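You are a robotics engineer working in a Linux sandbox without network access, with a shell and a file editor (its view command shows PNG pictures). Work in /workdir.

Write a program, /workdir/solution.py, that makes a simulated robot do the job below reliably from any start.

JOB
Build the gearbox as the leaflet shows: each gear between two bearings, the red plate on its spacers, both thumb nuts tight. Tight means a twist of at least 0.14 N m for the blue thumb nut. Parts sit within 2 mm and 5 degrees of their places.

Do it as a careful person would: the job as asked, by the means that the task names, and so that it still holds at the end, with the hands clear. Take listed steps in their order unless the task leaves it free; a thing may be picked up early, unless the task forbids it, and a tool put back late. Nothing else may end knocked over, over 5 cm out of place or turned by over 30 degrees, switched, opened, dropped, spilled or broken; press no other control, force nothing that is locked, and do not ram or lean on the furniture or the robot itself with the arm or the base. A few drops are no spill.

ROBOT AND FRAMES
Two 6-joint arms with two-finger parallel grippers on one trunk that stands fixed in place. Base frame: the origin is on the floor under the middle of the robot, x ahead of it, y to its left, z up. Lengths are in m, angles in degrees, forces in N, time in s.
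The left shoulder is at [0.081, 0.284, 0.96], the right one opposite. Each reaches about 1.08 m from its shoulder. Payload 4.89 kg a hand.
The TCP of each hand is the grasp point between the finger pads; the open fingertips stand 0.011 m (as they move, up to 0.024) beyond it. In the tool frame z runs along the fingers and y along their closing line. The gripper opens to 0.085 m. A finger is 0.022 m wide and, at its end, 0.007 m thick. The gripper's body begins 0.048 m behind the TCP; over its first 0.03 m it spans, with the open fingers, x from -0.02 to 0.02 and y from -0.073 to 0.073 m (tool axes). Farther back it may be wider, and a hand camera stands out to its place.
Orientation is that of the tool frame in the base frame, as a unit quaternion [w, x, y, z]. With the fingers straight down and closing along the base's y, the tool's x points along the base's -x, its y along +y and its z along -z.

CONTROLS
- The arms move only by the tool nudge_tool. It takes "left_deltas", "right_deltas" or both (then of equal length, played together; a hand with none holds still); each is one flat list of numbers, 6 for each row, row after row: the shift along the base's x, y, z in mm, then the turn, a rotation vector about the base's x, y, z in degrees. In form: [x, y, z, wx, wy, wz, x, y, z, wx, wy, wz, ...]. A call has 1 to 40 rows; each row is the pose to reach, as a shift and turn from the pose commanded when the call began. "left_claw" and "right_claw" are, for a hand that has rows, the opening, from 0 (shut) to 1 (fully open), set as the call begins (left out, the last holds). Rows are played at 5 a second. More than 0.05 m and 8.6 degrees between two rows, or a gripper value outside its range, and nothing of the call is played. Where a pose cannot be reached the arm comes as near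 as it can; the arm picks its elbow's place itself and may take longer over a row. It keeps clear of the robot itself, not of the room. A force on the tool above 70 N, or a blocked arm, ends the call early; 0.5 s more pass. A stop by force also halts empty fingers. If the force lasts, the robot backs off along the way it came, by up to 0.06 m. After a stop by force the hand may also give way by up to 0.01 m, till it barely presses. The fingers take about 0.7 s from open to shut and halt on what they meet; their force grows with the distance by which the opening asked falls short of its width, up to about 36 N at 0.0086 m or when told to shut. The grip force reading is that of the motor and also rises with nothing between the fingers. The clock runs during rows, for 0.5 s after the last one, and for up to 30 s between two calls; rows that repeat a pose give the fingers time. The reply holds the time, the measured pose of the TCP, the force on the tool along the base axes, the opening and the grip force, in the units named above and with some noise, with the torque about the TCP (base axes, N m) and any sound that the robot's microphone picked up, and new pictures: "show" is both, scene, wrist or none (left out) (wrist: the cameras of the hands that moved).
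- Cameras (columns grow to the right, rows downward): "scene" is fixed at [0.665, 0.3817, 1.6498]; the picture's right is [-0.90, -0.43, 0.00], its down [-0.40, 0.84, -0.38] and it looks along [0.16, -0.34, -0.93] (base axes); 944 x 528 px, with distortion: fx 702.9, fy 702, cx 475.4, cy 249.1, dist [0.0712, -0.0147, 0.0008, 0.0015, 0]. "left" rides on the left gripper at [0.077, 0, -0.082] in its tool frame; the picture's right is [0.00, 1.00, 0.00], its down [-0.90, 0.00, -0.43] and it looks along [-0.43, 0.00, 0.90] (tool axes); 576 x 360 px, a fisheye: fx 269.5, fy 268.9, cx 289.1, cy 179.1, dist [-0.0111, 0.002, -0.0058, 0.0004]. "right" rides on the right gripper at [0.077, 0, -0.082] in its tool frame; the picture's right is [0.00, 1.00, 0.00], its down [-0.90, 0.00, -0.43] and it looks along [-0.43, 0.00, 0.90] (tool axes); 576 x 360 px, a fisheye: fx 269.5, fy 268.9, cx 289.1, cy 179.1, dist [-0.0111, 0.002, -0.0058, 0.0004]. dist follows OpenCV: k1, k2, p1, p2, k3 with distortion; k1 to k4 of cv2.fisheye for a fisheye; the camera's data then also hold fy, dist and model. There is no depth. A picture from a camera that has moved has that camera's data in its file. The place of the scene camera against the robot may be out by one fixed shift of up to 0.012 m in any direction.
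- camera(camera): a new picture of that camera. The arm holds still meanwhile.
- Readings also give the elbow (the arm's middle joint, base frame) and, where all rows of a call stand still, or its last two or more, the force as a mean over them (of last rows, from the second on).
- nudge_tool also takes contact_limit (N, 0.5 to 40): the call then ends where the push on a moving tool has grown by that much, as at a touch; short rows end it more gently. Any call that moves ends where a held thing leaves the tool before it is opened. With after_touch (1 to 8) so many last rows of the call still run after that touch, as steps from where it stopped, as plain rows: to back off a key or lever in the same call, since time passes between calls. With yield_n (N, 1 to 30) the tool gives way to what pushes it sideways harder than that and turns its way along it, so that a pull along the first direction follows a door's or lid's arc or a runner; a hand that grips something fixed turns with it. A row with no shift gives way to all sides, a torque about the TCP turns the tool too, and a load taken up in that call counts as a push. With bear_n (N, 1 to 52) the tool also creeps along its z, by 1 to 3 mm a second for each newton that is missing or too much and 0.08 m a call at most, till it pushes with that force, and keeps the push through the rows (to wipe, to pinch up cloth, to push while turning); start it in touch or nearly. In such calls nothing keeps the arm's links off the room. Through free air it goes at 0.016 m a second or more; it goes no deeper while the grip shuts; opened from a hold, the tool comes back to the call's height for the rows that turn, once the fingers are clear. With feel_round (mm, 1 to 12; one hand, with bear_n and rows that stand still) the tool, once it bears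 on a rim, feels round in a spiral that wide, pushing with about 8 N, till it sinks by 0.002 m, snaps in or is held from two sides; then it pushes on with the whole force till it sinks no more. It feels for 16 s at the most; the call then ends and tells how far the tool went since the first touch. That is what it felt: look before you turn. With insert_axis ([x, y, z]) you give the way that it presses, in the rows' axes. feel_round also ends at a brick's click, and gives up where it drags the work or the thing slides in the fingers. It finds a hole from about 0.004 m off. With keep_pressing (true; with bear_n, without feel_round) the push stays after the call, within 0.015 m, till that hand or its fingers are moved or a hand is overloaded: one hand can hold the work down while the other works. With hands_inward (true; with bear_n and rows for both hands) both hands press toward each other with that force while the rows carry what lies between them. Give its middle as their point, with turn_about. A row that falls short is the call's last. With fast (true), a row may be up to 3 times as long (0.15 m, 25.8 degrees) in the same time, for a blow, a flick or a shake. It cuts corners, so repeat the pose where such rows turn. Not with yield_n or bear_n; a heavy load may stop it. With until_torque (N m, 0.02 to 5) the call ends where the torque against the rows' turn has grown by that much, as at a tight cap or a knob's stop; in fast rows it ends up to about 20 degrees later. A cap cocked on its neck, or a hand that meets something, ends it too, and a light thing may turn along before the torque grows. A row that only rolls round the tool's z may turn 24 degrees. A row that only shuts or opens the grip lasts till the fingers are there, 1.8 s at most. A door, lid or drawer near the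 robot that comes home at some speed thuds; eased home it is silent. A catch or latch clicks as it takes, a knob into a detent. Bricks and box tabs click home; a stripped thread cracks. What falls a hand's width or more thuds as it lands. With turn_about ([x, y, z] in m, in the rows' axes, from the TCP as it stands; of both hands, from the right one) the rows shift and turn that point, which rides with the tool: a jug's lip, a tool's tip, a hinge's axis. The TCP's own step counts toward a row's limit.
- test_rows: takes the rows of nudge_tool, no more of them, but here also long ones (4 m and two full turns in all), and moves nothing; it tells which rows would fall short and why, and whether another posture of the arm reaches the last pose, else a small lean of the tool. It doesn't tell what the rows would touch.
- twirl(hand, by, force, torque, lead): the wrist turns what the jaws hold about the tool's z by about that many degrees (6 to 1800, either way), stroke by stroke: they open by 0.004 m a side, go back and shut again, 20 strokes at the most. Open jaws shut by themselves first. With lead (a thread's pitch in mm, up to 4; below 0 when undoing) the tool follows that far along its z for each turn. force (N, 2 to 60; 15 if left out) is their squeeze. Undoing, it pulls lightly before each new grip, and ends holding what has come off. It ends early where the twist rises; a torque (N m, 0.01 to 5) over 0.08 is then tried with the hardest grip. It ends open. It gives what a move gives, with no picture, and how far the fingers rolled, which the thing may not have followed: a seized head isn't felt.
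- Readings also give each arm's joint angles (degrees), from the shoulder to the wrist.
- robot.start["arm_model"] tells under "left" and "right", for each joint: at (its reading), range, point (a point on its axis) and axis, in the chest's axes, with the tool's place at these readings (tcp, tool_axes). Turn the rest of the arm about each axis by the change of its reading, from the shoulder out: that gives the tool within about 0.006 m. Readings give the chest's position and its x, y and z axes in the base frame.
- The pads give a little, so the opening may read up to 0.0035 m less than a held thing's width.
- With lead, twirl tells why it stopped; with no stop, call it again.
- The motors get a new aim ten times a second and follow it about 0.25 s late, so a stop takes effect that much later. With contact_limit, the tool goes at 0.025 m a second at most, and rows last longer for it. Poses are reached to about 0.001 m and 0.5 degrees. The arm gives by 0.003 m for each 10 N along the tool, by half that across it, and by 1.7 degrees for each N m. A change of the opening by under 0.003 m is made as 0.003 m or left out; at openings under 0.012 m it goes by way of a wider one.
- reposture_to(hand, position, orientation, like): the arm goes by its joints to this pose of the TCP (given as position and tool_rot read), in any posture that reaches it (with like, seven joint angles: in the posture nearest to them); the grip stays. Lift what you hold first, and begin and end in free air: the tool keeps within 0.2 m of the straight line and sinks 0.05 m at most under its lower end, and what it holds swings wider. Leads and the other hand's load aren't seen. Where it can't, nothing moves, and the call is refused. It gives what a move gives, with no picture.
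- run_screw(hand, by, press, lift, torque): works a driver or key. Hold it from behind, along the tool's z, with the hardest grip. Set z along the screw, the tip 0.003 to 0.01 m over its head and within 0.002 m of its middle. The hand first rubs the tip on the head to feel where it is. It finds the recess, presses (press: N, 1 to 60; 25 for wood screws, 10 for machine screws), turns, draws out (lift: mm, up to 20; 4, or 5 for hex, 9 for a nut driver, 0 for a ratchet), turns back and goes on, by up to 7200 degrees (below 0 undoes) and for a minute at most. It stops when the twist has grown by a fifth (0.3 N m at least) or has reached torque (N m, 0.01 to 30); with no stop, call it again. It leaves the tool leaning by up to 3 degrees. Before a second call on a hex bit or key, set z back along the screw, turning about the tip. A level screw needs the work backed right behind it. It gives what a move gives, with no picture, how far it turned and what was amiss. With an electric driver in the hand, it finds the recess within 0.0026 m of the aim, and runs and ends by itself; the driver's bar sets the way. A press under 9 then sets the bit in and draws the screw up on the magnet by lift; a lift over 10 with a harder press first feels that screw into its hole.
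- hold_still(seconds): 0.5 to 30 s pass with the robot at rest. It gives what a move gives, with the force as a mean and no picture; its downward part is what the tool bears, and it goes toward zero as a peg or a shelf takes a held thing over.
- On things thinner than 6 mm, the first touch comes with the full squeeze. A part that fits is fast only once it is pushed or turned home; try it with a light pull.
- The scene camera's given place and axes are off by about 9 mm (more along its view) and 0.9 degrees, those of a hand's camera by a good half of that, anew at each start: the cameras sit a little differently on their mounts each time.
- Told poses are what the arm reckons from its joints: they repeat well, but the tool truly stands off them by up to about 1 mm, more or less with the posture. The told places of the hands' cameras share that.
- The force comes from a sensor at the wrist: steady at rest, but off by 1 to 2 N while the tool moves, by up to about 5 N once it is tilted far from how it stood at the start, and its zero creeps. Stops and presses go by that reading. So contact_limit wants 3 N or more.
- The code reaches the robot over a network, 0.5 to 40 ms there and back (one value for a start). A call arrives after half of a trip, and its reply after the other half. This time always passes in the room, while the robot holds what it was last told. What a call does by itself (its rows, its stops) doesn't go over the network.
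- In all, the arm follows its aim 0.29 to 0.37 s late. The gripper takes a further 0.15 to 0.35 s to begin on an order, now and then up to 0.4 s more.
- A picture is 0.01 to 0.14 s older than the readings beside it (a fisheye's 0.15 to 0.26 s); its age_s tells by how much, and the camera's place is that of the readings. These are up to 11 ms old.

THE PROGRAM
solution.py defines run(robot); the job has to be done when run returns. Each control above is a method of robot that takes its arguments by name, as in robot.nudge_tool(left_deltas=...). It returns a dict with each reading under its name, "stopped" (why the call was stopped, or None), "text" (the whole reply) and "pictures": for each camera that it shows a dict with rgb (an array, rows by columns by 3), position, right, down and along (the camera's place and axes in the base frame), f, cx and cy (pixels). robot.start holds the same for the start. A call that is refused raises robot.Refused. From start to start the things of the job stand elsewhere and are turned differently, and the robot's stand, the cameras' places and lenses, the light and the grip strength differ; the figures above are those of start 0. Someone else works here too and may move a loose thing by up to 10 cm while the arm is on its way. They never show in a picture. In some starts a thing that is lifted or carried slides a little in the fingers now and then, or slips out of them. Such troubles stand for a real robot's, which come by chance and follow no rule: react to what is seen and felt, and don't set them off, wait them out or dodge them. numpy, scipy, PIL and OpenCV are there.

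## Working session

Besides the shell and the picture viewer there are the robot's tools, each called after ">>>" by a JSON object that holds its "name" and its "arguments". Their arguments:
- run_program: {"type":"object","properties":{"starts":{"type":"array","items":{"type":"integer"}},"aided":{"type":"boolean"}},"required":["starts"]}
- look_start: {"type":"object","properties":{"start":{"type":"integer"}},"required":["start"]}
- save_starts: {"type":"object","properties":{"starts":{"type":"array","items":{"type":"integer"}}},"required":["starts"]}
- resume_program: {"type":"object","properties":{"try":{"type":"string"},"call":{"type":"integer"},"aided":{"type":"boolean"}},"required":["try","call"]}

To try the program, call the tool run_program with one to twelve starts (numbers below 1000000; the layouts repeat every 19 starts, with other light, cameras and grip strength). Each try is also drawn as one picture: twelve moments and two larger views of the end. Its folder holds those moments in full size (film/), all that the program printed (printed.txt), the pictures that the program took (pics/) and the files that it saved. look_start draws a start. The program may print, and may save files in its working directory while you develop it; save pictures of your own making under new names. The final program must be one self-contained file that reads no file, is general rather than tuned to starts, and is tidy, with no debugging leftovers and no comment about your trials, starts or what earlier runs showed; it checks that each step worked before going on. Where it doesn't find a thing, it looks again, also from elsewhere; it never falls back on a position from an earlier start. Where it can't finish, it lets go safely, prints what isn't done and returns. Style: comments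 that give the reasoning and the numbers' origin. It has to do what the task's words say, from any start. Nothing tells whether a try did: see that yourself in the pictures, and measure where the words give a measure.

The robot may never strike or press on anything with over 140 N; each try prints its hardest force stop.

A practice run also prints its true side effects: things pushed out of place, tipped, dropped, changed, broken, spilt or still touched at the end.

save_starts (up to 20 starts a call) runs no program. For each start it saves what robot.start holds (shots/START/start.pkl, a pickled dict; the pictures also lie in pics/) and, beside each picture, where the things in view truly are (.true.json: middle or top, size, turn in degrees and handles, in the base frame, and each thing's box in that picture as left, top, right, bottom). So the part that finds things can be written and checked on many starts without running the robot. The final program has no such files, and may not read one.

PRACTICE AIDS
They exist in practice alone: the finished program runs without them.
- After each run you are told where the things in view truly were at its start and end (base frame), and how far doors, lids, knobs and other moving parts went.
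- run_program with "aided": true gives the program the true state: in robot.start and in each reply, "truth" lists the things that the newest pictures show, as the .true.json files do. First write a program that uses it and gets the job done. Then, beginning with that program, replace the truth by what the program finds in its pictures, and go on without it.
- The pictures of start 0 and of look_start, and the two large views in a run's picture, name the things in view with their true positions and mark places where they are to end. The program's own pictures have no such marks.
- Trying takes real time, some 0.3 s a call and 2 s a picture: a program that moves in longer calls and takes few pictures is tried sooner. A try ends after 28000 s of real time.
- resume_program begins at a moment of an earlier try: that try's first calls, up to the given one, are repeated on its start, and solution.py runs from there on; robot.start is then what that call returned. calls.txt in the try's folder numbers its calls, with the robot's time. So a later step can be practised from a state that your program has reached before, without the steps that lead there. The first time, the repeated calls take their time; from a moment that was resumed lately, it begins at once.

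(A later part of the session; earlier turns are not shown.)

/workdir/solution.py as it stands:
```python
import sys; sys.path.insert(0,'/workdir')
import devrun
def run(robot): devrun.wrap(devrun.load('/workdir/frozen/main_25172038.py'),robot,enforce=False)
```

```bash
cd /workdir && cat src/30_arm.py src/40_plan.py; cat devrun.py mkdev.sh build.sh
```

```text
# ---------------------------------------------------------------- one arm

TOUCH = 6.0  # N: well over the 2 N that the wrist's sensor is off by while it moves


class Arm:
    """Moves one hand to absolute poses, knows what it can reach and takes its pictures."""

    def __init__(self, robot, name):
        self.robot, self.name = robot, name
        self.side = 1 if name == "left" else -1
        self.offset = np.zeros(3)  # added to its readings, so that both arms agree on places
        self.held = None  # the part in the fingers, as a Thing in the tool frame
        self._measure_links(robot.start)
        self._read(robot.start)
        # The camera in the tool frame: as told for now, calibrated later.
        told = robot.start["pictures"][name]
        axes = self.frame.T @ np.array([told["right"], told["down"], told["along"]]).T
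        self.camera_axes = Rotation.from_matrix(axes).as_matrix()
        self.camera_at = self.frame.T @ (np.array(told["position"]) - self.place)

    def _measure_links(self, start):
        model = start["arm_model"][self.name]
        point, axis = np.array(model["point"]), np.array(model["axis"])
        across = axis[1]

        def flat(v):
            return np.linalg.norm(v - (v @ across) * across)

        self.shoulder = point[0] + start["chest position"]
        self.stretch = flat(point[3] - point[1]) + flat(point[4] - point[3])
        self.sidestep = (point[5] - point[0]) @ across
        self.wrist_link = abs((point[6] - point[5]) @ axis[5])
        self.hand_length = abs((np.array(model["tcp"]) - point[5]) @ axis[6])

    def _read(self, reply):
        w, x, y, z = reply[self.name + "_tool_rot"]
        self.place = reply[self.name + "_position"] + self.offset
        self.frame = Rotation.from_quat([x, y, z, w]).as_matrix()
        self.opening = reply[self.name + "_finger_gap"]
        self.reply = reply

    def _call(self, control, **options):
        """Use one of the robot's controls.  Returns why it stopped early, or None."""
        try:
            self._read(control(**options))
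        except self.robot.Refused as why:
            raise Trouble(f"a call for the {self.name} arm was refused: {why}") from why
        return self.reply["stopped"]

    def posture(self, place, frame):
        """Shoulder pan, wrist roll, spare reach and the wrist's joints for (stacks of) poses."""
        along = frame[..., 2]
        outer = place - self.hand_length * along
        rel = outer - self.shoulder
        pan = (np.arctan2(rel[..., 1], rel[..., 0])
               - np.arcsin(self.sidestep / np.hypot(rel[..., 0], rel[..., 1])))
        across = heading(pan + np.pi / 2)
        link = unit(np.cross(along, across))
        inner = outer - self.wrist_link * link
        forearm = inner - self.sidestep * across
        spare = self.stretch - np.linalg.norm(forearm - self.shoulder, axis=-1)
        spare = np.where(np.abs(np.sum(along * across, -1)) < 0.94, spare, -1.0)  # wrist singularity
        roll = np.arctan2(np.sum(frame[..., 1] * link, -1), -np.sum(frame[..., 0] * link, -1))
        return pan, -roll, spare, np.stack([outer, inner, forearm], -2)

    def spare_reach(self, place, frame):
        """How far the elbow is from straight (m); negative too beyond the roll joint's range."""
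        _, roll, spare, _ = self.posture(place, frame)
        return np.where(np.abs(roll) < 165 * DEG, spare, -1.0)

    def clearance(self, terrain, place, frame):
        """Height over the terrain of the hand's body and of the wrist, whose joints are 65 mm round."""
        wrist = self.posture(place, frame)[3]
        return np.minimum(terrain.gap(carried(HAND, place, frame), 12), terrain.gap(wrist, 12) - 0.065)

    def _unwound(self, place, frame):
        """Yaw and swing, with the yaw counted the way that the roll joint has to go."""
        pan, roll, _, _ = self.posture(place, frame)
        yaw, swing = yaw_and_swing(frame)
        return pan + roll + wrap(yaw - pan - roll), swing

    def leg(self, start, end, step):
        """Poses from start to end, eased at both ends and within a row's limits."""
        (yaw0, swing0), (yaw1, swing1) = self._unwound(*start), self._unwound(*end)
        angle = np.linalg.norm(swing1 - swing0) + abs(yaw1 - yaw0)
        count = int(max(1, np.ceil(np.linalg.norm(end[0] - start[0]) / step - 1e-6),
                        np.ceil(angle / (8.3 * DEG))))
        speeds = np.r_[0.5, np.ones(count - 1), 0.5] if count > 2 and step > 0.01 else np.ones(count)
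        return [(start[0] + s * (end[0] - start[0]),
                 tool_frame(yaw0 + s * (yaw1 - yaw0), swing0 + s * (swing1 - swing0)))
                for s in np.cumsum(speeds) / speeds.sum()]

    def move(self, *stops, step=0.045, settle=0, opening=None, show="none", **options):
        """Go through (place, frame) stops in straight legs, in as few calls as the limits allow.
        Rows count from the measured pose, so each move makes up for what the last one missed."""
        poses, last = [], (self.place, self.frame)
        for stop in stops:
            poses += [last] * bool(poses) + self.leg(last, stop, step)
            last = stop
        poses += [last] * settle
        claw = {} if opening is None else {self.name + "_claw": float(min(opening / FULL_OPENING, 1))}
        while poses:
            rows = [np.r_[(p - self.place) / MM, turn_between(self.frame, f) / DEG] for p, f in poses[:40]]
            rows = list(itertools.takewhile(lambda row: np.linalg.norm(row[3:]) < 168, rows))
            poses = poses[len(rows):]
            if self._call(self.robot.nudge_tool, show="none" if poses else show, **claw, **options,
                          **{self.name + "_deltas": np.ravel(rows).tolist()}):
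                break
        return self.reply["stopped"]

    def go(self, *stops, **options):
        """As move, where nothing should be met."""
        stopped = self.move(*stops, **options)
        if stopped:
            raise Trouble(f"the {self.name} arm was stopped: {stopped}")

    def ease(self, place, frame):
        """Go among the parts, slowly enough to give up at a light touch."""
        if (self.move((place, frame), step=5 * MM, settle=1, contact_limit=TOUCH)
                or np.linalg.norm(self.place - place) > 2.5 * MM):
            raise Trouble(f"the {self.name} hand met something on its way")

    def feel(self, place, frame):
        """Go down until something is touched, and tell how far above place that was.  It aims
        10 mm deeper: the arm gives by 2 mm and lags by 3 mm before a touch is felt."""
        self.move((place - 10 * MM * UP, frame), step=2 * MM, contact_limit=TOUCH)
        return (self.place - place)[2]

    def grip(self, opening):
        self.go((self.place, self.frame), opening=opening, settle=1)

    def grips(self, kind):
        """Whether the shut fingers have that part's width, which reads up to 3.5 mm too small."""
        return -4.5 * MM < self.opening - 2 * kind.radius < 2 * MM

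    def look(self, *stops, **options):
        """Go there and take a picture; two still rows let it catch up with the readings."""
        self.go(*stops, settle=2, show="wrist", **options)
        return View(self.reply["pictures"][self.name], self)

    def twirl(self, **options):
        return self._call(self.robot.twirl, hand=self.name, **options)

    def correct(self, by):
        self.offset, self.place = self.offset + by, self.place + by

    def in_hand(self):
        """The held part in the base frame."""
        return Thing(self.held.kind, self.place + self.frame @ self.held.centre, self.frame @ self.held.frame)

    def lifted(self, place, frame, floor):
        """The same pose, raised until the hand and what it holds are above floor."""
        points = np.vstack([HAND, *finger_blocks(0.02), *finger_blocks(FULL_OPENING),
                            *(self.held.blocks() if self.held else [])])
        return place + max(0.0, floor - carried(points, place, frame)[:, 2].min()) * UP, frame

    def route(self, terrain, place, frame):
        """Stops that lead up over the parts, across, and to just above the pose.  If the straight way
        swings the hand into something or out of reach, it goes higher or nearer the body."""
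        floor = terrain.floor
        start, end = self.lifted(self.place, self.frame, floor), self.lifted(place, frame, floor)
        for rise, back in (0, 0), (0.03, 0), (0.03, 0.04), (0.06, 0.06), (0.1, 0.1):
            vias = [(p + rise * UP - back * unit(p - self.shoulder), f) for p, f in (start, end)]
            poses = self.leg(*vias, 0.02)
            places, frames = np.array([p for p, _ in poses]), np.array([f for _, f in poses])
            if (all(self.lifted(p, f, floor - 5 * MM)[0][2] == p[2] for p, f in poses)
                    and self.posture(places, frames)[2].min() > 0
                    and self.clearance(terrain, places, frames).min() > 0):
                break
        stops, last = [], (self.place, self.frame)
        for stop in start, *vias, end:
            if np.linalg.norm(stop[0] - last[0]) > MM or not np.allclose(stop[1], last[1]):
                stops.append(stop)
                last = stop
        return stops[:-1] + [end]

    def viewpoint(self, terrain, target, yaws, distance=0.17, slant=25 * DEG, tilt=0.0):
        """A pose from which the camera sees target, at the first of the yaws that serves.
        The fingers lean away from the shoulder as far as the reach demands."""
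        ray = np.array([-np.sin(slant), 0, np.cos(slant)])
        outward = np.cross(heading(self.posture(target, DOWN)[0]), UP)
        for more, yaw in itertools.product(np.arange(0, 50, 5) * DEG, yaws):
            frame = tool_frame(yaw, outward * (tilt + more))
            place, _ = self.lifted(target - frame @ (self.camera_at + distance * ray), frame, terrain.floor)
            if self.spare_reach(place, frame) > 0.01 and self.clearance(terrain, place, frame) > 0:
                return place, frame
        return None


def calibrate(arm, views, guess, felt):
    """Find how the camera really sits on the hand, from the base plate's four screws as seen from
    several sides.  guess is within 3 cm of the plate; felt tells that its height is exact."""
    yaw, sightings = yaw_of(guess.frame), []
    for view in views:
        base, _ = find_flat(view, BASE, guess.centre, (0.03, 0.03), yaw + np.arange(-3, 4) * DEG,
                            MM, rises=mm(-16, -8, 0, 8, 16), freedoms=FREE)
        for spot in SCREW_SPOTS:
            pose = refine([view], SCREW, base.point(spot), base.frame, SLIDING)
            if match([view], SCREW, *pose) > 0.25:
                sightings.append((view, spot, view.project(pose[0])))
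    told_at, told_axes = arm.camera_at, arm.camera_axes

    def base_for(x):
        return Thing(BASE, guess.centre + x[6:9] * MM, turn((yaw + x[9] * DEG) * UP))

    def misses(x):
        """Pixel errors; then the told mount, trusted to about 5 mm and half a degree."""
        arm.camera_at, arm.camera_axes = told_at + x[:3] * MM, told_axes @ turn(x[3:6] * DEG)
        errors = [view.project(base_for(x).point(spot)) - pixel for view, spot, pixel in sightings]
        return np.r_[np.ravel(errors), x[:3] / 30, x[3:6] / 3, x[8] * 5 * felt]

    x = least_squares(misses, np.zeros(10), loss="soft_l1", f_scale=0.4).x
    if np.sum(np.linalg.norm(misses(x)[:-7].reshape(-1, 2), axis=1) < 1.2) < 3 * len(views):
        arm.camera_at, arm.camera_axes = told_at, told_axes
        raise Trouble("the base plate's screws were not seen well enough")
    return base_for(x)


# ---------------------------------------------------------------- choosing a grip

# A step of the leaflet.  y and z: where the part's frame ends, in mm on the base plate.
# engage: how many mm above that it first meets what it goes onto.
# slack: within so many mm of home it is past all that it can land on, and may be let go.
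# grips, best first: a point so many mm up from the fingertips goes so many mm over that frame.
Step = collections.namedtuple("Step", "kind y z engage slack grips")

BEARINGS = {"large": LARGE_BEARING, "medium": SMALL_BEARING, "small": SMALL_BEARING}
# The medium gear goes in first: it has a neighbour on either side, 0.4 and 0.9 mm away.
GEARS = {"medium": MEDIUM_GEAR, "small": SMALL_GEAR, "large": LARGE_GEAR}
STEPS = (
    # A lower bearing is held by its upper half, since the pocket's rim is 4 mm high.
    [Step(kind, SHAFTS[size], 4, 4, 2, ((2, 2.3), (1, 2.5))) for size, kind in BEARINGS.items()]
    + [Step(kind, SHAFTS[size], 17, 12, 3, ((6, 0.5), (4, 2), (0, 1))) for size, kind in GEARS.items()]
    + [Step(kind, SHAFTS[size], 30, 7, 3, ((4, 2.5), (2, 2.3), (1, 2.5))) for size, kind in BEARINGS.items()]
    + [Step(SPACER, y, 14, POST_HEIGHT, 35, ((8, 4), (4, 6), (-0.5, 1))) for y in POSTS]
    + [Step(PLATE, 0, PLATE_TOP, POST_HEIGHT - 28, 2.5, ((5, -4), (4, -2.5)))]
    # A nut drops 6 mm down the post before it meets the thread, and then takes six turns.
    + [Step(NUT, y, POST_HEIGHT + 3, 6, 3, ((6, 1.5), (3, 1.5), (0, 1))) for y in POSTS])

# A pose of the tool at a part.  early: how far above it the fingertips may land on something.
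Stance = collections.namedtuple("Stance", "cost place frame opening early")
Plan = collections.namedtuple("Plan", "cost arm hold pick put goal final")
NOWHERE = Stance(np.inf, None, None, None, None)


@functools.lru_cache(maxsize=None)
def finger_points(width, opening):
    """The space that the fingers sweep between these openings: pads closely, linkage coarsely."""
    wide, shut = finger_blocks(opening), finger_blocks(width)
    return np.vstack([spread(block, 4 * MM) for block in (*wide[:4], *shut[:2])]
                     + [spread(block, 9 * MM) for block in wide[4:]])


def hold_for(kind, lean, bite, at, spin=0.0):
    """A part in the tool frame.  With a positive lean the camera's side of the hand is raised."""
    frame = (turn(spin * UP) @ DOWN @ turn([0, lean, 0])).T
    return Thing(kind, (tip_reach(2 * kind.radius) - bite * MM) * UP - at * MM * frame[:, 2], frame)


def best_stance(arm, terrain, hold, thing, spares, earlies=(0.0,), square=False):
    """The roomiest tool pose that has the held part where thing is.  A round part may be turned
    about its axis.  spares: how much wider than it the fingers open."""
    frames = thing.frame[None]
    if isinstance(hold.kind, Round):
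        axis = thing.frame[:, 2]
        level = np.arctan2(axis[1], axis[0])  # start from a turn with a level closing line
        frames = (turn(np.arccos(np.clip(axis[2], -1, 1)) * heading(level + np.pi / 2))
                  @ turn(np.outer(level + np.arange(0, 360, 10) * DEG, UP)))
        if hold.kind.either_way:
            frames = np.vstack([frames, frames @ DOWN])
    tools = frames @ hold.frame.T
    places = thing.centre - tools @ hold.centre
    lift = terrain.floor - np.vstack(thing.blocks())[:, 2].min()
    spare = np.minimum(arm.spare_reach(places, tools), arm.spare_reach(places + lift * UP, tools))
    usable = (spare > 4 * MM) & (tools[:, 2, 2] < -0.25)
    places, tools, spare = places[usable], tools[usable], spare[usable]
    # A bent elbow, little roll and a level closing line are better; so is closing across the
    # base plate, where its ends and screws are in sight.
    costs = (0.7 * (spare < 0.015) + 0.15 * np.abs(arm.posture(places, tools)[1])
             + 4 * np.abs(tools[:, 2, 1]) + square * 2 * np.abs(tools[:, :, 1] @ thing.frame[:, 1]))
    costs[arm.clearance(terrain, places, tools) < 5 * MM] = np.inf
    best, width = NOWHERE, 2 * hold.kind.radius
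    for (narrow, spare), early in itertools.product(enumerate(spares), earlies):
        points = carried(finger_points(width, width + spare), places + early * UP, tools)
        room = np.select([terrain.gap(points, margin) > 0.7 * MM for margin in (7, 4, 2)], [0, 1, 3], np.inf)
        total = costs + room + narrow + 0.5 * early / MM
        if len(total) and total.min() < best.cost:
            i = total.argmin()
            best = Stance(total[i], places[i], tools[i], width + spare, early)
    return best


def best_plan(arms, terrain, step, part, goals, final):
    """The best way to take part to one of the goals with one grip, or None.  Leaning the hand
    about its closing line gains reach and lets it set a lying part upright."""
    best = None
    spins = (-np.pi / 2, np.pi / 2) if part.kind is PLATE else (0.0,)
    for lean in sorted(range(-30, 91, 5), key=abs):
        for (rank, grip), spin, (second, arm) in itertools.product(
                enumerate(step.grips), spins, enumerate(arms)):
            cost = abs(lean) / 8 + rank + 0.3 * second
            if best and cost >= best.cost:
                continue
            hold = hold_for(part.kind, lean * DEG, *grip, spin)
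            pick = best_stance(arm, terrain, hold, part, mm(12, 6))
            for goal in goals if pick.cost < np.inf else []:
                put = best_stance(arm, terrain, hold, goal, mm(7),
                                  mm(0, 1.5) if final else mm(0, 2, 5), square=final)
                if cost + pick.cost + put.cost < (best.cost if best else np.inf):
                    best = Plan(cost + pick.cost + put.cost, arm, hold, pick, put, goal, final)
    return best


def free_spots(arms, terrain, board, count=3):
    """Bare places on the board with room for the fingers, within the reach of both arms if may be."""
    bare = np.abs(terrain.heights - board.centre[2]) < 0.5 * MM
    room = cv2.distanceTransform(np.uint8(bare), cv2.DIST_L2, 3) * MM
    spots = board.point(MM * grid(range(-120, 121, 10), range(-250, 251, 10), [0]))
    cells = np.int32((spots[:, :2] - terrain.ORIGIN) / MM)
    reach = np.min([arm.posture(spots + 0.1 * UP, DOWN[None])[2] for arm in arms], 0)
    merit = np.minimum(room[cells[:, 0], cells[:, 1]], 0.045) + 0.3 * np.minimum(reach, 0.03)
    for _ in range(count):
        spot = spots[merit.argmax()]
        merit[np.linalg.norm(spots - spot, axis=1) < 0.06] = -np.inf
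        yield spot


"""dev wrapper: logs views and events around main.Job"""
import sys,pickle,time,inspect,numpy as np,cv2,importlib.util,os,shutil
def load(path):
    spec=importlib.util.spec_from_file_location('main',path);M=importlib.util.module_from_spec(spec);sys.modules['main']=M;spec.loader.exec_module(M);return M
def T3(t): return (t.kind.name,t.centre.copy(),t.frame.copy())
class Stop(Exception): pass
def wrap(M,robot,stop_after=None,patience=4):
    np.set_printoptions(suppress=True,linewidth=200)
    M.PATIENCE=patience;MM=M.MM;DEG=M.DEG;log=open('log.pkl','wb');ev=open('events.txt','w');S=dict(n=0,job=None,truth={})
    def E(*a):
        t=S['job'].arms[0].reply['t'] if S['job'] else 0
        if t>1800 and a[0]!='PRINT': raise Stop
        print('%d %.0f'%(S['n'],t),*a,file=ev,flush=True)
    oc=M.Arm._call
    def _call(self,control,**o):
        r=oc(self,control,**o);S['n']+=1
        ex=[l for l in self.reply['text'].split('\n') if not l.startswith(('t:','left','right','chest','stops so far')) and 'changed by as much' not in l]
        if ex or 'hand' in o: E('  call',self.name,[x[:160] for x in ex],np.round(self.place,4),self.reply[self.name+'_wrist_torque'] if 'hand' in o else '')
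        return r
    M.Arm._call=_call
    ol=M.Arm.look
    def look(self,*a,**k):
        v=ol(self,*a,**k);j=S['job'];pic=dict(self.reply['pictures'][self.name]);pic['rgb']=cv2.imencode('.png',pic['rgb'])[1]
        tag=[f.function for f in inspect.stack(0) if f.function in('prepare','calibrate','survey','inspect','fit','is_home','tighten','place','audit','set_down','track_base')][0]
        v.n=S['n']
        pickle.dump(dict(n=S['n'],tag=tag,hand=self.name,picture=pic,place=self.place.copy(),frame=self.frame.copy(),opening=self.opening,offset=self.offset.copy(),
            mount=(self.camera_at,self.camera_axes),held=self.held and T3(self.held),base=j.base and T3(j.base),board=j.board and T3(j.board),placed=[M.STEPS.index(s) for s in j.placed],
            loose=[T3(t) for t in j.loose],truth=self.reply.get('truth')),log);log.flush()
        return v
    M.Arm.look=look
    def err(th,reply):
        T=[t for t in reply.get('truth') or [] if t['name'].split()[-1]==th.kind.name.split()[-1] or th.kind.name=='spacer' and 'spacer' in t['name']]
        if not T: return ''
        t=min(T,key=lambda t:np.linalg.norm(t['centre']-th.centre));return 'err %s tilt %s'%(np.round((th.centre-t['centre'])/MM,1),t['tilt'])
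    def hook(cls,name,after):
        o=getattr(cls,name)
        def f(self,*a,**k):
            r=o(self,*a,**k);x=after(self,r,*a,**k);return r if x is None else x
        setattr(cls,name,f)
    oi=M.Job.__init__
    def init(self,r): oi(self,r);S['job']=self
    M.Job.__init__=init
    hook(M.Job,'calibrate',lambda s,r,arm:E('cal',arm.name,np.round(r.centre/MM,2),'yaw %.2f'%(M.yaw_of(r.frame)/DEG),np.round(arm.camera_at/MM,1)))
    def sv(s,r):
        E('survey','; '.join('%s %s %.0f'%(t.kind.name,np.round(t.centre/MM),M.tilt_of(t.frame)/DEG) for t in s.loose))
        if stop_after=='survey': raise Stop
    hook(M.Job,'survey',sv)
    hook(M.Job,'inspect',lambda s,r,arm,part,yaw:E('inspect',arm.name,r.kind.name,np.round(r.centre/MM,1),'tilt %.1f'%(M.tilt_of(r.frame)/DEG),'moved',np.round((r.centre-part.centre)/MM,1),err(r,arm.reply)))
    hook(M.Job,'pick',lambda s,r,plan,part:E('pick',plan.arm.name,'lean %.0f'%(np.arcsin(np.clip(plan.hold.frame[0,2],-1,1))/DEG),'cost %.1f'%plan.cost,plan.final,'gap',plan.arm.opening))
    hook(M.Arm,'feel',lambda s,r,place,frame:E(' feel %.1f'%(r/MM),'lat',np.round((s.place-place)[:2]/MM,1),s.reply[s.name+'_ft_force'],'' if s.reply['stopped'] else 'NO TOUCH'))
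    olh=M.locate_held
    def lh(view,part):
        r=olh(view,part);E(' held',np.round((r.centre-part.centre)@view.frame/MM,1),'%.1f'%(M.turn_between(part.frame,r.frame)@view.frame[:,1]/DEG),'q %.2f/%.2f'%(r.quality([view]),part.quality([view])),err(part,view.arm.reply));return r
    M.locate_held=lh
    ot=M.Job.track_base
    def tb(s,arm,view):
        b=s.base;r=ot(s,arm,view);E(' base',np.round((s.base.centre-b.centre)[:2]/MM,2),np.round(s.base.centre[:2]/MM,2),'yaw %.2f'%(M.yaw_of(s.base.frame)/DEG),'LOST' if s.base is b else '');return r
    M.Job.track_base=tb
    def ih(s,r,step):
        E('home',step.kind.name,step.y,step.z,r,err(s.goal(step),s.arms[0].reply))
    hook(M.Job,'is_home',ih)
    M.print=lambda *a:(E('PRINT',*a),print('[%d]'%S['n'],*a))
    t0=time.time()
    try: M.run(robot)
    except Stop: pass
    print('real %.0f s, sim %.0f s'%(time.time()-t0,S['job'].arms[0].reply['t']))
#!/bin/bash
# usage: mkdev.sh "wrap options"
cd /workdir; ./build.sh || exit 1; mkdir -p frozen; f=frozen/main_$(date +%d%H%M%S).py; cp main.py $f
cat > solution.py <<EOF
import sys; sys.path.insert(0,'/workdir')
import devrun
def run(robot): devrun.wrap(devrun.load('/workdir/$f'),robot,$1)
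EOF
#!/bin/bash
cd /workdir; cat src/*.py > main.py; python3 -c "import main"
```

```bash
cd /workdir && ./mkdev.sh "" && cat solution.py
```

```text
import sys; sys.path.insert(0,'/workdir')
import devrun
def run(robot): devrun.wrap(devrun.load('/workdir/frozen/main_25190524.py'),robot,)
```

>>> {"name": "run_program", "arguments": {"starts": [1,2,4,7,18,3,5,10], "aided": true}}

```text
start 1: the program ran to its end; ended at 928 s after 282 calls; force stops 0; side effects: none; picture: runs/013_start1/film.png
truly, at the start (base frame, m): small sealed bearing middle [0.778, 0.236, 0.752], turned -44.0 degrees; small sealed bearing middle [0.79, 0.16, 0.752], turned -90.0 degrees; small gear middle [0.875, 0.225, 0.767], turned -90.0 degrees; small sealed bearing middle [0.718, 0.243, 0.752], turned -177.0 degrees; small sealed bearing middle [0.715, 0.16, 0.752], turned -90.0 degrees; medium gear middle [0.875, 0.155, 0.767], turned -90.0 degrees; large sealed bearing middle [0.79, -0.155, 0.752], turned -90.0 degrees; large sealed bearing middle [0.79, -0.225, 0.752], turned -90.0 degrees; large gear middle [0.875, -0.17, 0.767], turned -90.0 degrees; gearbox top plate middle [0.705, 0.0, 0.76], turned -90.0 degrees; spacer sleeve middle [0.708, -0.12, 0.762], turned -55.0 degrees; spacer sleeve middle [0.645, -0.245, 0.762], turned -128.0 degrees; blue thumb nut middle [0.908, 0.04, 0.755], turned -90.0 degrees; blue thumb nut middle [0.903, -0.029, 0.755], turned -57.0 degrees; gearbox kit board middle [0.79, 0.0, 0.751], turned -90.0 degrees; gearbox base plate middle [0.825, 0.0, 0.777], turned -90.0 degrees
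truly, at the end (base frame, m): small sealed bearing middle [0.827, 0.045, 0.786], turned -135.0 degrees; small gear middle [0.827, 0.045, 0.773], turned 179.0 degrees; small sealed bearing middle [0.827, 0.012, 0.786], turned 94.0 degrees; medium gear middle [0.826, 0.012, 0.773], turned -170.0 degrees; large sealed bearing middle [0.826, -0.034, 0.786], turned -1.0 degrees; large gear middle [0.826, -0.034, 0.773], turned -10.0 degrees; gearbox top plate middle [0.826, 0.0, 0.789], turned -91.0 degrees; spacer sleeve middle [0.825, -0.077, 0.77], turned 23.0 degrees; spacer sleeve middle [0.828, 0.075, 0.77], turned 179.0 degrees; blue thumb nut middle [0.826, -0.077, 0.8], turned 174.0 degrees; blue thumb nut middle [0.827, 0.075, 0.8], turned -26.0 degrees
[266] trouble: the left hand met something on its way
[282] the gearbox is built
real 1395 s, sim 928 s

start 2: the program ran to its end; ended at 958 s after 285 calls; force stops 0; side effects: none; picture: runs/013_start2/film.png
truly, at the start (base frame, m): small sealed bearing middle [0.82, 0.259, 0.752], turned 2.0 degrees; small sealed bearing middle [0.84, 0.21, 0.752], turned -90.0 degrees; small gear middle [0.925, 0.275, 0.767], turned -90.0 degrees; small sealed bearing middle [0.781, 0.27, 0.752], turned 22.0 degrees; small sealed bearing middle [0.765, 0.21, 0.752], turned -90.0 degrees; medium gear middle [0.931, 0.192, 0.764], turned 156.0 degrees; large sealed bearing middle [0.832, -0.122, 0.752], turned -157.0 degrees; large sealed bearing middle [0.84, -0.175, 0.752], turned -90.0 degrees; large gear middle [0.925, -0.12, 0.767], turned -90.0 degrees; gearbox top plate middle [0.755, 0.05, 0.76], turned -90.0 degrees; spacer sleeve middle [1.002, -0.014, 0.754], turned -11.0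 degrees; spacer sleeve middle [0.883, -0.182, 0.762], turned 43.0 degrees; blue thumb nut middle [0.958, 0.09, 0.755], turned -90.0 degrees; blue thumb nut middle [0.958, 0.01, 0.755], turned -90.0 degrees
truly, at the end (base frame, m): small sealed bearing middle [0.876, 0.092, 0.786], turned -171.0 degrees; small gear middle [0.875, 0.092, 0.773], turned 178.0 degrees; small sealed bearing middle [0.874, 0.06, 0.786], turned -171.0 degrees; medium gear middle [0.874, 0.06, 0.773], turned 114.0 degrees; large sealed bearing middle [0.873, 0.014, 0.786], turned -22.0 degrees; large gear middle [0.873, 0.014, 0.773], turned -22.0 degrees; gearbox top plate middle [0.874, 0.046, 0.789], turned -92.0 degrees; spacer sleeve middle [0.876, 0.123, 0.77], turned -94.0 degrees; spacer sleeve middle [0.872, -0.029, 0.77], turned 120.0 degrees; blue thumb nut middle [0.872, -0.03, 0.8], turned 174.0 degrees; blue thumb nut middle [0.876, 0.122, 0.8], turned 180.0 degrees
[285] the gearbox is built
real 1417 s, sim 958 s

start 4: the program ran to its end; ended at 1043 s after 302 calls; force stops 1, the hardest at 70 N; side effects: none; picture: runs/013_start4/film.png
truly, at the start (base frame, m): small sealed bearing middle [0.79, 0.225, 0.752], turned -90.0 degrees; small sealed bearing middle [0.784, 0.153, 0.752], turned -128.0 degrees; small gear middle [0.89, 0.207, 0.761], turned -39.0 degrees; small sealed bearing middle [0.715, 0.225, 0.752], turned -90.0 degrees; small sealed bearing middle [0.715, 0.16, 0.752], turned -90.0 degrees; medium gear middle [0.875, 0.155, 0.767], turned -90.0 degrees; large sealed bearing middle [0.79, -0.155, 0.752], turned -90.0 degrees; large sealed bearing middle [0.791, -0.212, 0.752], turned -168.0 degrees; large gear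 middle [0.875, -0.17, 0.767], turned -90.0 degrees; gearbox top plate middle [0.705, 0.0, 0.76], turned -90.0 degrees; spacer sleeve middle [0.688, -0.295, 0.746], turned 178.0 degrees; spacer sleeve middle [0.722, -0.118, 0.762], turned 117.0 degrees; blue thumb nut middle [0.908, 0.04, 0.755], turned -90.0 degrees; blue thumb nut middle [0.908, -0.04, 0.755], turned -90.0 degrees; gearbox kit board middle [0.79, 0.0, 0.751], turned -90.0 degrees; gearbox base plate middle [0.825, 0.0, 0.777], turned -90.0 degrees
truly, at the end (base frame, m): small sealed bearing middle [0.827, 0.047, 0.786], turned 151.0 degrees; small sealed bearing middle [0.826, 0.014, 0.786], turned -77.0 degrees; medium gear middle [0.826, 0.014, 0.773], turned 159.0 degrees; large sealed bearing middle [0.825, -0.031, 0.786], turned -89.0 degrees; large gear middle [0.825, -0.031, 0.773], turned -11.0 degrees; gearbox top plate middle [0.826, 0.001, 0.789], turned -92.0 degrees; spacer sleeve middle [0.828, 0.077, 0.77], turned -112.0 degrees; spacer sleeve middle [0.824, -0.074, 0.77], turned -160.0 degrees; blue thumb nut middle [0.824, -0.075, 0.8], turned 174.0 degrees; blue thumb nut middle [0.828, 0.077, 0.8], turned -54.0 degrees
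[50] trouble: the fingers did not close on the small bearing
[277] trouble: the left hand met something on its way
[302] the gearbox is built
real 1570 s, sim 1043 s

start 7: the program ran to its end; ended at 1036 s after 319 calls; force stops 0; side effects: none; picture: runs/013_start7/film.png
truly, at the start (base frame, m): small sealed bearing middle [0.79, 0.225, 0.752], turned -90.0 degrees; small sealed bearing middle [0.777, 0.143, 0.752], turned 63.0 degrees; small gear middle [0.875, 0.225, 0.767], turned -90.0 degrees; small sealed bearing middle [0.727, 0.225, 0.752], turned 108.0 degrees; small sealed bearing middle [0.715, 0.16, 0.752], turned -90.0 degrees; medium gear middle [0.875, 0.155, 0.767], turned -90.0 degrees; large sealed bearing middle [0.79, -0.155, 0.752], turned -90.0 degrees; large sealed bearing middle [0.79, -0.225, 0.752], turned -90.0 degrees; large gear middle [0.866, -0.149, 0.764], turned -145.0 degrees; gearbox top plate middle [0.705, 0.0, 0.76], turned -90.0 degrees; spacer sleeve middle [0.625, 0.089, 0.746], turned 98.0 degrees; spacer sleeve middle [0.953, -0.035, 0.754], turned 86.0 degrees; blue thumb nut middle [0.908, 0.04, 0.755], turned -90.0 degrees; blue thumb nut middle [0.908, -0.04, 0.755], turned -90.0 degrees
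truly, at the end (base frame, m): small sealed bearing middle [0.822, 0.012, 0.786], turned 179.0 degrees; small gear middle [0.822, 0.045, 0.773], turned 180.0 degrees; small sealed bearing middle [0.822, 0.045, 0.786], turned 28.0 degrees; medium gear middle [0.822, 0.013, 0.773], turned -171.0 degrees; large sealed bearing middle [0.822, -0.034, 0.786], turned 1.0 degrees; large gear middle [0.822, -0.034, 0.773], turned -169.0 degrees; gearbox top plate middle [0.822, -0.001, 0.789], turned -90.0 degrees; spacer sleeve middle [0.823, 0.075, 0.77], turned 54.0 degrees; spacer sleeve middle [0.823, -0.076, 0.77], turned 179.0 degrees; blue thumb nut middle [0.823, -0.077, 0.8], turned -176.0 degrees; blue thumb nut middle [0.822, 0.075, 0.8], turned -52.0 degrees
[182] trouble: the spacer did not go in
[294] trouble: the left hand met something on its way
[319] the gearbox is built
real 1555 s, sim 1036 s

start 18: the program ran to its end; ended at 975 s after 275 calls; force stops 1, the hardest at 70 N; side effects: none; picture: runs/013_start18/film.png
truly, at the start (base frame, m): small sealed bearing middle [0.79, 0.275, 0.752], turned -90.0 degrees; small sealed bearing middle [0.79, 0.223, 0.752], turned 54.0 degrees; small gear middle [0.897, 0.302, 0.761], turned -31.0 degrees; small sealed bearing middle [0.715, 0.275, 0.752], turned -90.0 degrees; small sealed bearing middle [0.715, 0.21, 0.752], turned -90.0 degrees; medium gear middle [0.875, 0.205, 0.767], turned -90.0 degrees; large sealed bearing middle [0.79, -0.105, 0.752], turned -90.0 degrees; large sealed bearing middle [0.79, -0.175, 0.752], turned -90.0 degrees; large gear middle [0.897, -0.132, 0.764], turned -170.0 degrees; gearbox top plate middle [0.705, 0.05, 0.76], turned -90.0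 degrees; spacer sleeve middle [0.653, -0.082, 0.762], turned 165.0 degrees; spacer sleeve middle [0.912, -0.061, 0.762], turned -135.0 degrees; blue thumb nut middle [0.908, 0.09, 0.755], turned -90.0 degrees; blue thumb nut middle [0.895, 0.026, 0.755], turned -87.0 degrees; gearbox kit board middle [0.79, 0.05, 0.751], turned -90.0 degrees; gearbox base plate middle [0.825, 0.05, 0.777], turned -90.0 degrees
truly, at the end (base frame, m): small sealed bearing middle [0.821, 0.1, 0.786], turned -35.0 degrees; small gear middle [0.821, 0.1, 0.773], turned -32.0 degrees; small sealed bearing middle [0.821, 0.067, 0.786], turned -167.0 degrees; medium gear middle [0.821, 0.067, 0.773], turned -168.0 degrees; large sealed bearing middle [0.823, 0.022, 0.786], turned -8.0 degrees; large gear middle [0.823, 0.022, 0.773], turned -66.0 degrees; gearbox top plate middle [0.822, 0.054, 0.789], turned -88.0 degrees; spacer sleeve middle [0.824, -0.022, 0.77], turned 108.0 degrees; spacer sleeve middle [0.819, 0.13, 0.77], turned -56.0 degrees; blue thumb nut middle [0.824, -0.022, 0.8], turned 176.0 degrees; blue thumb nut middle [0.819, 0.13, 0.8], turned -107.0 degrees
[275] the gearbox is built
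real 1500 s, sim 975 s

start 3: the program ran to its end; ended at 1021 s after 299 calls; force stops 0; side effects: none; picture: runs/013_start3/film.png
truly, at the start (base frame, m): small sealed bearing middle [0.79, 0.225, 0.752], turned -90.0 degrees; small sealed bearing middle [0.783, 0.141, 0.752], turned 100.0 degrees; small gear middle [0.875, 0.225, 0.767], turned -90.0 degrees; small sealed bearing middle [0.715, 0.225, 0.752], turned -90.0 degrees; small sealed bearing middle [0.715, 0.16, 0.752], turned -90.0 degrees; medium gear middle [0.894, 0.135, 0.764], turned -26.0 degrees; large sealed bearing middle [0.79, -0.155, 0.752], turned -90.0 degrees; large sealed bearing middle [0.79, -0.225, 0.752], turned -90.0 degrees; large gear middle [0.867, -0.192, 0.764], turned 148.0 degrees; gearbox top plate middle [0.705, 0.0, 0.76], turned -90.0 degrees; spacer sleeve middle [0.669, -0.208, 0.762], turned 42.0 degrees; spacer sleeve middle [0.742, -0.142, 0.762], turned -144.0 degrees; blue thumb nut middle [0.908, 0.04, 0.755], turned -90.0 degrees; blue thumb nut middle [0.908, -0.04, 0.755], turned -90.0 degrees; gearbox kit board middle [0.79, 0.0, 0.751], turned -90.0 degrees; gearbox base plate middle [0.825, 0.0, 0.777], turned -90.0 degrees
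truly, at the end (base frame, m): small sealed bearing middle [0.826, 0.047, 0.786], turned -180.0 degrees; small gear middle [0.826, 0.047, 0.773], turned -180.0 degrees; small sealed bearing middle [0.825, 0.013, 0.786], turned -179.0 degrees; medium gear middle [0.825, 0.013, 0.773], turned -106.0 degrees; large sealed bearing middle [0.826, -0.033, 0.786], turned 0.0 degrees; large gear middle [0.826, -0.032, 0.773], turned 168.0 degrees; gearbox top plate middle [0.826, 0.0, 0.789], turned -90.0 degrees; spacer sleeve middle [0.825, 0.077, 0.77], turned -8.0 degrees; spacer sleeve middle [0.825, -0.075, 0.77], turned -65.0 degrees; blue thumb nut middle [0.825, -0.075, 0.8], turned 168.0 degrees; blue thumb nut middle [0.825, 0.077, 0.8], turned 176.0 degrees
[70] trouble: the medium gear is not where it was seen
[299] the gearbox is built
real 1560 s, sim 1021 s

start 5: the program ran to its end; ended at 1003 s after 292 calls; force stops 0; side effects: none; picture: runs/013_start5/film.png
truly, at the start (base frame, m): small sealed bearing middle [0.79, 0.175, 0.752], turned -90.0 degrees; small sealed bearing middle [0.804, 0.091, 0.752], turned 148.0 degrees; small gear middle [0.875, 0.175, 0.767], turned -90.0 degrees; small sealed bearing middle [0.715, 0.175, 0.752], turned -90.0 degrees; small sealed bearing middle [0.715, 0.11, 0.752], turned -90.0 degrees; medium gear middle [0.875, 0.105, 0.767], turned -90.0 degrees; large sealed bearing middle [0.79, -0.205, 0.752], turned -90.0 degrees; large sealed bearing middle [0.79, -0.275, 0.752], turned -90.0 degrees; large gear middle [0.875, -0.22, 0.767], turned -90.0 degrees; gearbox top plate middle [0.705, -0.05, 0.76], turned -90.0 degrees; spacer sleeve middle [0.692, -0.301, 0.762], turned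 28.0 degrees; spacer sleeve middle [0.88, -0.281, 0.762], turned 78.0 degrees; blue thumb nut middle [0.908, -0.01, 0.755], turned -90.0 degrees; blue thumb nut middle [0.908, -0.09, 0.755], turned -90.0 degrees; gearbox kit board middle [0.79, -0.05, 0.751], turned -90.0 degrees; gearbox base plate middle [0.825, -0.05, 0.777], turned -90.0 degrees
truly, at the end (base frame, m): small sealed bearing middle [0.826, -0.038, 0.786], turned 172.0 degrees; small sealed bearing middle [0.826, -0.005, 0.786], turned 69.0 degrees; small gear middle [0.826, -0.006, 0.773], turned -169.0 degrees; medium gear middle [0.826, -0.038, 0.773], turned -169.0 degrees; large sealed bearing middle [0.825, -0.084, 0.786], turned -11.0 degrees; large gear middle [0.826, -0.085, 0.773], turned 19.0 degrees; gearbox top plate middle [0.825, -0.051, 0.789], turned -90.0 degrees; spacer sleeve middle [0.825, 0.024, 0.77], turned 115.0 degrees; spacer sleeve middle [0.825, -0.128, 0.77], turned 164.0 degrees; blue thumb nut middle [0.825, 0.025, 0.8], turned -54.0 degrees; blue thumb nut middle [0.825, -0.127, 0.8], turned -47.0 degrees
[127] trouble: the fingers did not close on the small bearing
[292] the gearbox is built
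real 1460 s, sim 1003 s

start 10: the program ran to its end; ended at 1089 s after 322 calls; force stops 0; side effects: none; picture: runs/013_start10/film.png
truly, at the start (base frame, m): small sealed bearing middle [0.79, 0.225, 0.752], turned -90.0 degrees; small sealed bearing middle [0.796, 0.147, 0.752], turned -118.0 degrees; small gear middle [0.875, 0.225, 0.767], turned -90.0 degrees; small sealed bearing middle [0.713, 0.207, 0.752], turned -23.0 degrees; small sealed bearing middle [0.715, 0.16, 0.752], turned -90.0 degrees; medium gear middle [0.877, 0.172, 0.764], turned -77.0 degrees; large sealed bearing middle [0.79, -0.155, 0.752], turned -90.0 degrees; large sealed bearing middle [0.79, -0.225, 0.752], turned -90.0 degrees; large gear middle [0.875, -0.17, 0.767], turned -90.0 degrees; gearbox top plate middle [0.705, 0.0, 0.76], turned -90.0 degrees; spacer sleeve middle [0.905, 0.118, 0.762], turned -32.0 degrees; spacer sleeve middle [0.65, -0.054, 0.762], turned 34.0 degrees; blue thumb nut middle [0.894, 0.026, 0.755], turned -72.0 degrees; blue thumb nut middle [0.911, -0.025, 0.755], turned 139.0 degrees
truly, at the end (base frame, m): small sealed bearing middle [0.829, 0.047, 0.786], turned 179.0 degrees; small sealed bearing middle [0.828, 0.014, 0.786], turned 167.0 degrees; small gear middle [0.829, 0.046, 0.773], turned 141.0 degrees; medium gear middle [0.828, 0.014, 0.773], turned 121.0 degrees; large sealed bearing middle [0.827, -0.032, 0.786], turned -1.0 degrees; large gear middle [0.827, -0.033, 0.773], turned -12.0 degrees; gearbox top plate middle [0.828, 0.001, 0.789], turned -91.0 degrees; spacer sleeve middle [0.829, 0.077, 0.77], turned -113.0 degrees; spacer sleeve middle [0.826, -0.076, 0.77], turned 106.0 degrees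; blue thumb nut middle [0.826, -0.076, 0.8], turned -161.0 degrees; blue thumb nut middle [0.829, 0.076, 0.8], turned 170.0 degrees
[64] trouble: the fingers did not close on the small bearing
[111] trouble: the left arm was stopped: stopped in row 10 (left hand): the held thing left the tool; the commanded pose is now the measured one
[322] the gearbox is built
real 1657 s, sim 1088 s
```

```bash
cd /workdir; for s in 1 4 18; do echo == $s; grep -n -A60 "home red plate" runs/013_start$s/events.txt | cut -c1-260; done
```

```text
== 1
89:194 486 home red plate 0 37 True err [0.4 1.  4.1] tilt 0
90-196 496 inspect left thumb nut [908.4  40.1 757.1] tilt 0.0 moved [ 0.4  0.3 -0.2] err [0.4 0.1 2.1] tilt 0
91-200 504 pick left lean -10 cost 1.5 True gap 0.0216
92-201 508  held [-0.6  0.  -0.5] 4.4 q 0.92/0.59 err [ 0.2 -0.2  1.9] tilt 1
93-201 508  base [ 0.64 -0.71] [826.03   0.25] yaw -0.54 
94-203 512  feel -0.3 lat [-0.3  0.3] [0.0, 0.8, 0.0] 
95-208 525 inspect right thumb nut [903.2 -28.8 757.1] tilt 0.0 moved [-0.2  0.2  0.3] err [0.2 0.2 2.1] tilt 0
96-212 534 pick right lean -10 cost 1.7 True gap 0.0212
97-213 537  held [-0.8 -0.  -0.6] 4.7 q 0.83/0.42 err [-0.3  0.7  0.5] tilt 2
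98-213 537  base [-1.74  0.39] [824.29   0.64] yaw -0.73 
99-215 541  feel -1.6 lat [-0.7  0.2] [-1.2, -0.8, 0.1] 
100-218 546  base [ 0.72 -3.38] [825.01  -2.75] yaw -0.10 
101-220 549  feel 6.5 lat [0.5 0.3] [-0.1, -0.3, 0.0] 
102-225 617   call right ['fingers rolled: 1110.0', 'strokes: 7'] [ 0.8252 -0.0763  0.8265] [0.05, 0.1, -0.01]
103-228 625  base [ 0.16 -0.43] [825.17  -3.17] yaw 0.06 
104-230 628  feel 3.3 lat [-0.6 -0.1] [0.3, -0.1, 0.4] 
105-235 705   call right ['fingers rolled: 1057.0', 'strokes: 8', 'stopped: the twist at the wrist rose to the torque asked for'] [ 0.8259 -0.0774  0.8225] [0.1, 0.07, 0.01]
106-237 710  base [ 0.52 -0.77] [825.7   -3.94] yaw -0.02 
107-239 714  feel 0.5 lat [-0.3  0.3] [-0.4, -0.5, 0.3] 
108-242 721  base [-0.95 -0.43] [824.74  -4.37] yaw -0.30 
109-244 724  feel 6.1 lat [0.6 0.3] [0.0, 0.0, 1.0] 
110-249 792   call left ['fingers rolled: 1000.0', 'strokes: 7'] [0.8271 0.0752 0.8249] [-0.05, 0.08, 0.02]
111-251 796  base [0.99 0.88] [825.73  -3.49] yaw -0.75 
112-253 800  feel 3.3 lat [0.1 0. ] [-0.3, 0.7, 0.7] 
113-258 867   call left ['fingers rolled: 1000.0', 'strokes: 7'] [0.8276 0.075  0.8228] [-0.1, 0.07, 0.03]
114-261 875  base [0.85 2.09] [826.58  -1.4 ] yaw -1.11 
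115-263 881  feel -10.0 lat [-0.6 -0.7] [0.4, 0.6, -0.1] NO TOUCH
116-266 886 PRINT trouble: the left hand met something on its way
117-269 891  base [0.12 0.27] [826.7   -1.13] yaw -1.15 
118-271 895  feel 0.6 lat [-0.2  0. ] [0.5, -0.1, 0.0] 
119-276 916   call left ['fingers rolled: 137.0', 'strokes: 3', 'stopped: the twist at the wrist rose to the torque asked for'] [0.8273 0.0748 0.8223] [-0.02, 0.04, 0.02]
120-278 921  base [-0.05  0.38] [826.65  -0.75] yaw -0.92 
121-280 924  feel 0.1 lat [-0.3 -0.2] [0.5, -0.1, 0.8] 
122-282 928 PRINT the gearbox is built
== 4
92:214 581 home red plate 0 37 True err [-0.6  1.2  3.3] tilt 0
93-216 591 inspect left thumb nut [907.1  40.9 756.3] tilt 0.0 moved [-0.3 -0.1  0.8] err [-0.9  0.9  1.3] tilt 0
94-220 600 pick left lean -10 cost 1.4 True gap 0.0216
95-221 604  held [-0.3  0.  -0.2] 5.0 q 0.92/0.78 err [-1.   0.2  0.7] tilt 0
96-221 604  base [-0.2  -0.47] [824.24   0.77] yaw -0.24 
97-223 608  feel -0.1 lat [0.3 0.3] [0.0, 1.8, 1.0] 
98-228 622 inspect right thumb nut [907.  -39.  756.3] tilt 0.0 moved [-0.6 -0.   0.7] err [-1.   1.   1.3] tilt 0
99-232 632 pick right lean -10 cost 1.8 True gap 0.0216
100-233 635  held [-0.2  0.  -0.1] 5.8 q 0.86/0.75 err [-0.9  0.8  1.1] tilt 2
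101-233 635  base [-0.26 -0.  ] [823.98   0.76] yaw -0.36 
102-235 639  feel 0.2 lat [0.3 0.1] [0.4, 1.4, 2.1] 
103-238 644  base [-0.22 -2.95] [823.76  -2.18] yaw -0.43 
104-240 647  feel 6.5 lat [-0.1  0.7] [0.6, 1.1, 1.9] 
105-245 718   call right ['fingers rolled: 1110.0', 'strokes: 7'] [ 0.8228 -0.075   0.825 ] [-0.15, -0.01, -0.04]
106-248 726  base [-0.46 -0.07] [823.3   -2.26] yaw -0.57 
107-250 729  feel 3.3 lat [ 0.1 -0.1] [0.3, 1.1, 1.9] 
108-255 807   call right ['fingers rolled: 1053.0', 'strokes: 8', 'stopped: the twist at the wrist rose to the torque asked for'] [ 0.8231 -0.0753  0.8223] [-0.11, -0.1, -0.04]
109-257 813  base [ 0.02 -0.64] [823.32  -2.89] yaw -0.96 
110-259 816  feel 0.4 lat [0.2 0.3] [0.2, 1.3, 1.6] 
111-262 824  base [ 1.15 -0.73] [824.47  -3.62] yaw -0.92 
112-264 827  feel 6.4 lat [-0.1  0.1] [-0.3, 0.6, 0.6] 
113-269 896   call left ['fingers rolled: 1000.0', 'strokes: 7'] [0.8287 0.0766 0.8245] [-0.1, 0.0, 0.04]
114-272 904  base [0.31 3.32] [824.78  -0.31] yaw -1.95 
115-274 910  feel -10.2 lat [-0.4  0.1] [0.2, 0.0, -0.3] NO TOUCH
116-277 915 PRINT trouble: the left hand met something on its way
117-280 919  base [0.97 3.84] [825.75   3.54] yaw -2.07 
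118-282 922  feel 3.6 lat [ 0.4 -0.3] [-0.1, 0.0, 0.9] 
119-287 992   call left ['fingers rolled: 1000.0', 'strokes: 7'] [0.8269 0.0769 0.8223] [0.0, -0.05, 0.02]
120-289 996  base [-0.38  0.74] [825.37   4.28] yaw -1.71 
121-291 1000  feel 1.0 lat [0.5 0.3] [-0.4, 0.4, 0.5] 
122-296 1032   call left ['fingers rolled: 172.0', 'strokes: 4', 'stopped: the twist at the wrist rose to the torque asked for'] [0.8267 0.0781 0.8225] [-0.13, -0.01, 0.02]
123-298 1035  base [-0.27  1.36] [825.1    5.64] yaw -1.62 
124-300 1039  feel 0.5 lat [ 0.4 -0.2] [0.7, 0.8, 1.0] 
125-302 1043 PRINT the gearbox is built
== 18
88:190 507 home red plate 0 37 True err [ 0.3 -0.8  4.3] tilt 0
89-192 513 inspect left thumb nut [908.3  89.6 757.3] tilt 0.0 moved [-1.2 -1.3  2.2] err [ 0.3 -0.4  2.3] tilt 0
90-196 522 pick left lean 0 cost 1.2 True gap 0.0217
91-197 525  held [ 0.6 -0.   0.5] 4.0 q 0.50/0.33 err [ 0.1 -0.2  2.5] tilt 2
92-197 525  base [-0.53 -0.07] [824.73  49.09] yaw 0.59 
93-199 529  feel -0.0 lat [-0.3  0.2] [-0.6, 0.1, 0.6] 
94-203 540 inspect left thumb nut [895.1  25.6 757.3] tilt 0.0 moved [-1.1 -0.9  2. ] err [ 0.1 -0.4  2.3] tilt 0
95-207 550 pick left lean -5 cost 1.2 True gap 0.0217
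96-208 554  held [-0.2 -0.  -0.2] 7.3 q 0.68/0.58 err [-0.1 -0.4  1.7] tilt 1
97-208 554  base [1.37 0.23] [826.1   49.32] yaw 0.60 
98-210 558  feel -0.4 lat [-0.3 -0. ] [0.0, 0.1, 1.2] 
99-213 566  base [-1.67 -0.42] [824.43  48.91] yaw 0.53 
100-215 569  feel 6.7 lat [0.5 0.1] [0.3, 0.0, 0.4] 
101-220 638   call left ['fingers rolled: 990.0', 'strokes: 7'] [ 0.8256 -0.0259  0.8272] [-0.02, 0.01, 0.01]
102-222 642  base [0.33 0.16] [824.77  49.06] yaw 0.37 
103-224 646  feel 3.9 lat [-0.2 -0.4] [0.4, 0.5, 1.2] 
104-229 714   call left ['fingers rolled: 990.0', 'strokes: 7'] [ 0.8242 -0.0271  0.8242] [-0.02, -0.01, 0.0]
105-231 719  base [-0.64 -0.49] [824.13  48.57] yaw 0.11 
106-233 722  feel 1.1 lat [0.  0.5] [0.1, -0.1, 1.1] 
107-238 754   call left ['fingers rolled: 189.0', 'strokes: 4', 'stopped: the twist at the wrist rose to the torque asked for'] [ 0.8243 -0.027   0.823 ] [0.04, 0.07, 0.01]
108-240 757  base [0.07 0.16] [824.2   48.73] yaw -0.01 
109-242 761  feel 0.7 lat [0.2 0.2] [-0.2, -0.1, 1.0] 
110-244 764  base [0.72 4.35] [824.92  53.08] yaw 0.05 
111-246 767  feel 6.5 lat [ 0.5 -0.4] [0.1, -0.2, 1.4] 
112-251 837   call left ['fingers rolled: 990.0', 'strokes: 7'] [0.8231 0.1273 0.8269] [-0.08, -0.04, 0.01]
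113-253 842  base [-1.51  1.31] [823.41  54.39] yaw 0.49 
114-255 845  feel 4.0 lat [ 0.6 -0.3] [-0.3, 0.1, 1.1] 
115-260 914   call left ['fingers rolled: 990.0', 'strokes: 7'] [0.8211 0.128  0.8234] [0.01, 0.02, 0.02]
116-262 918  base [-0.66  1.37] [822.75  55.75] yaw 1.33 
117-264 922  feel 1.2 lat [-0.3  0.2] [-0.2, -0.3, 1.7] 
118-269 963   call left ['fingers rolled: 271.0', 'strokes: 5', 'stopped: the twist at the wrist rose to the torque asked for'] [0.8192 0.1295 0.8227] [0.01, 0.02, 0.0]
119-271 967  base [-0.63  1.54] [822.13  57.29] yaw 2.13 
120-273 971  feel 0.4 lat [-0.2 -0.1] [0.0, -0.1, 1.3] 
121-275 975 PRINT the gearbox is built
```

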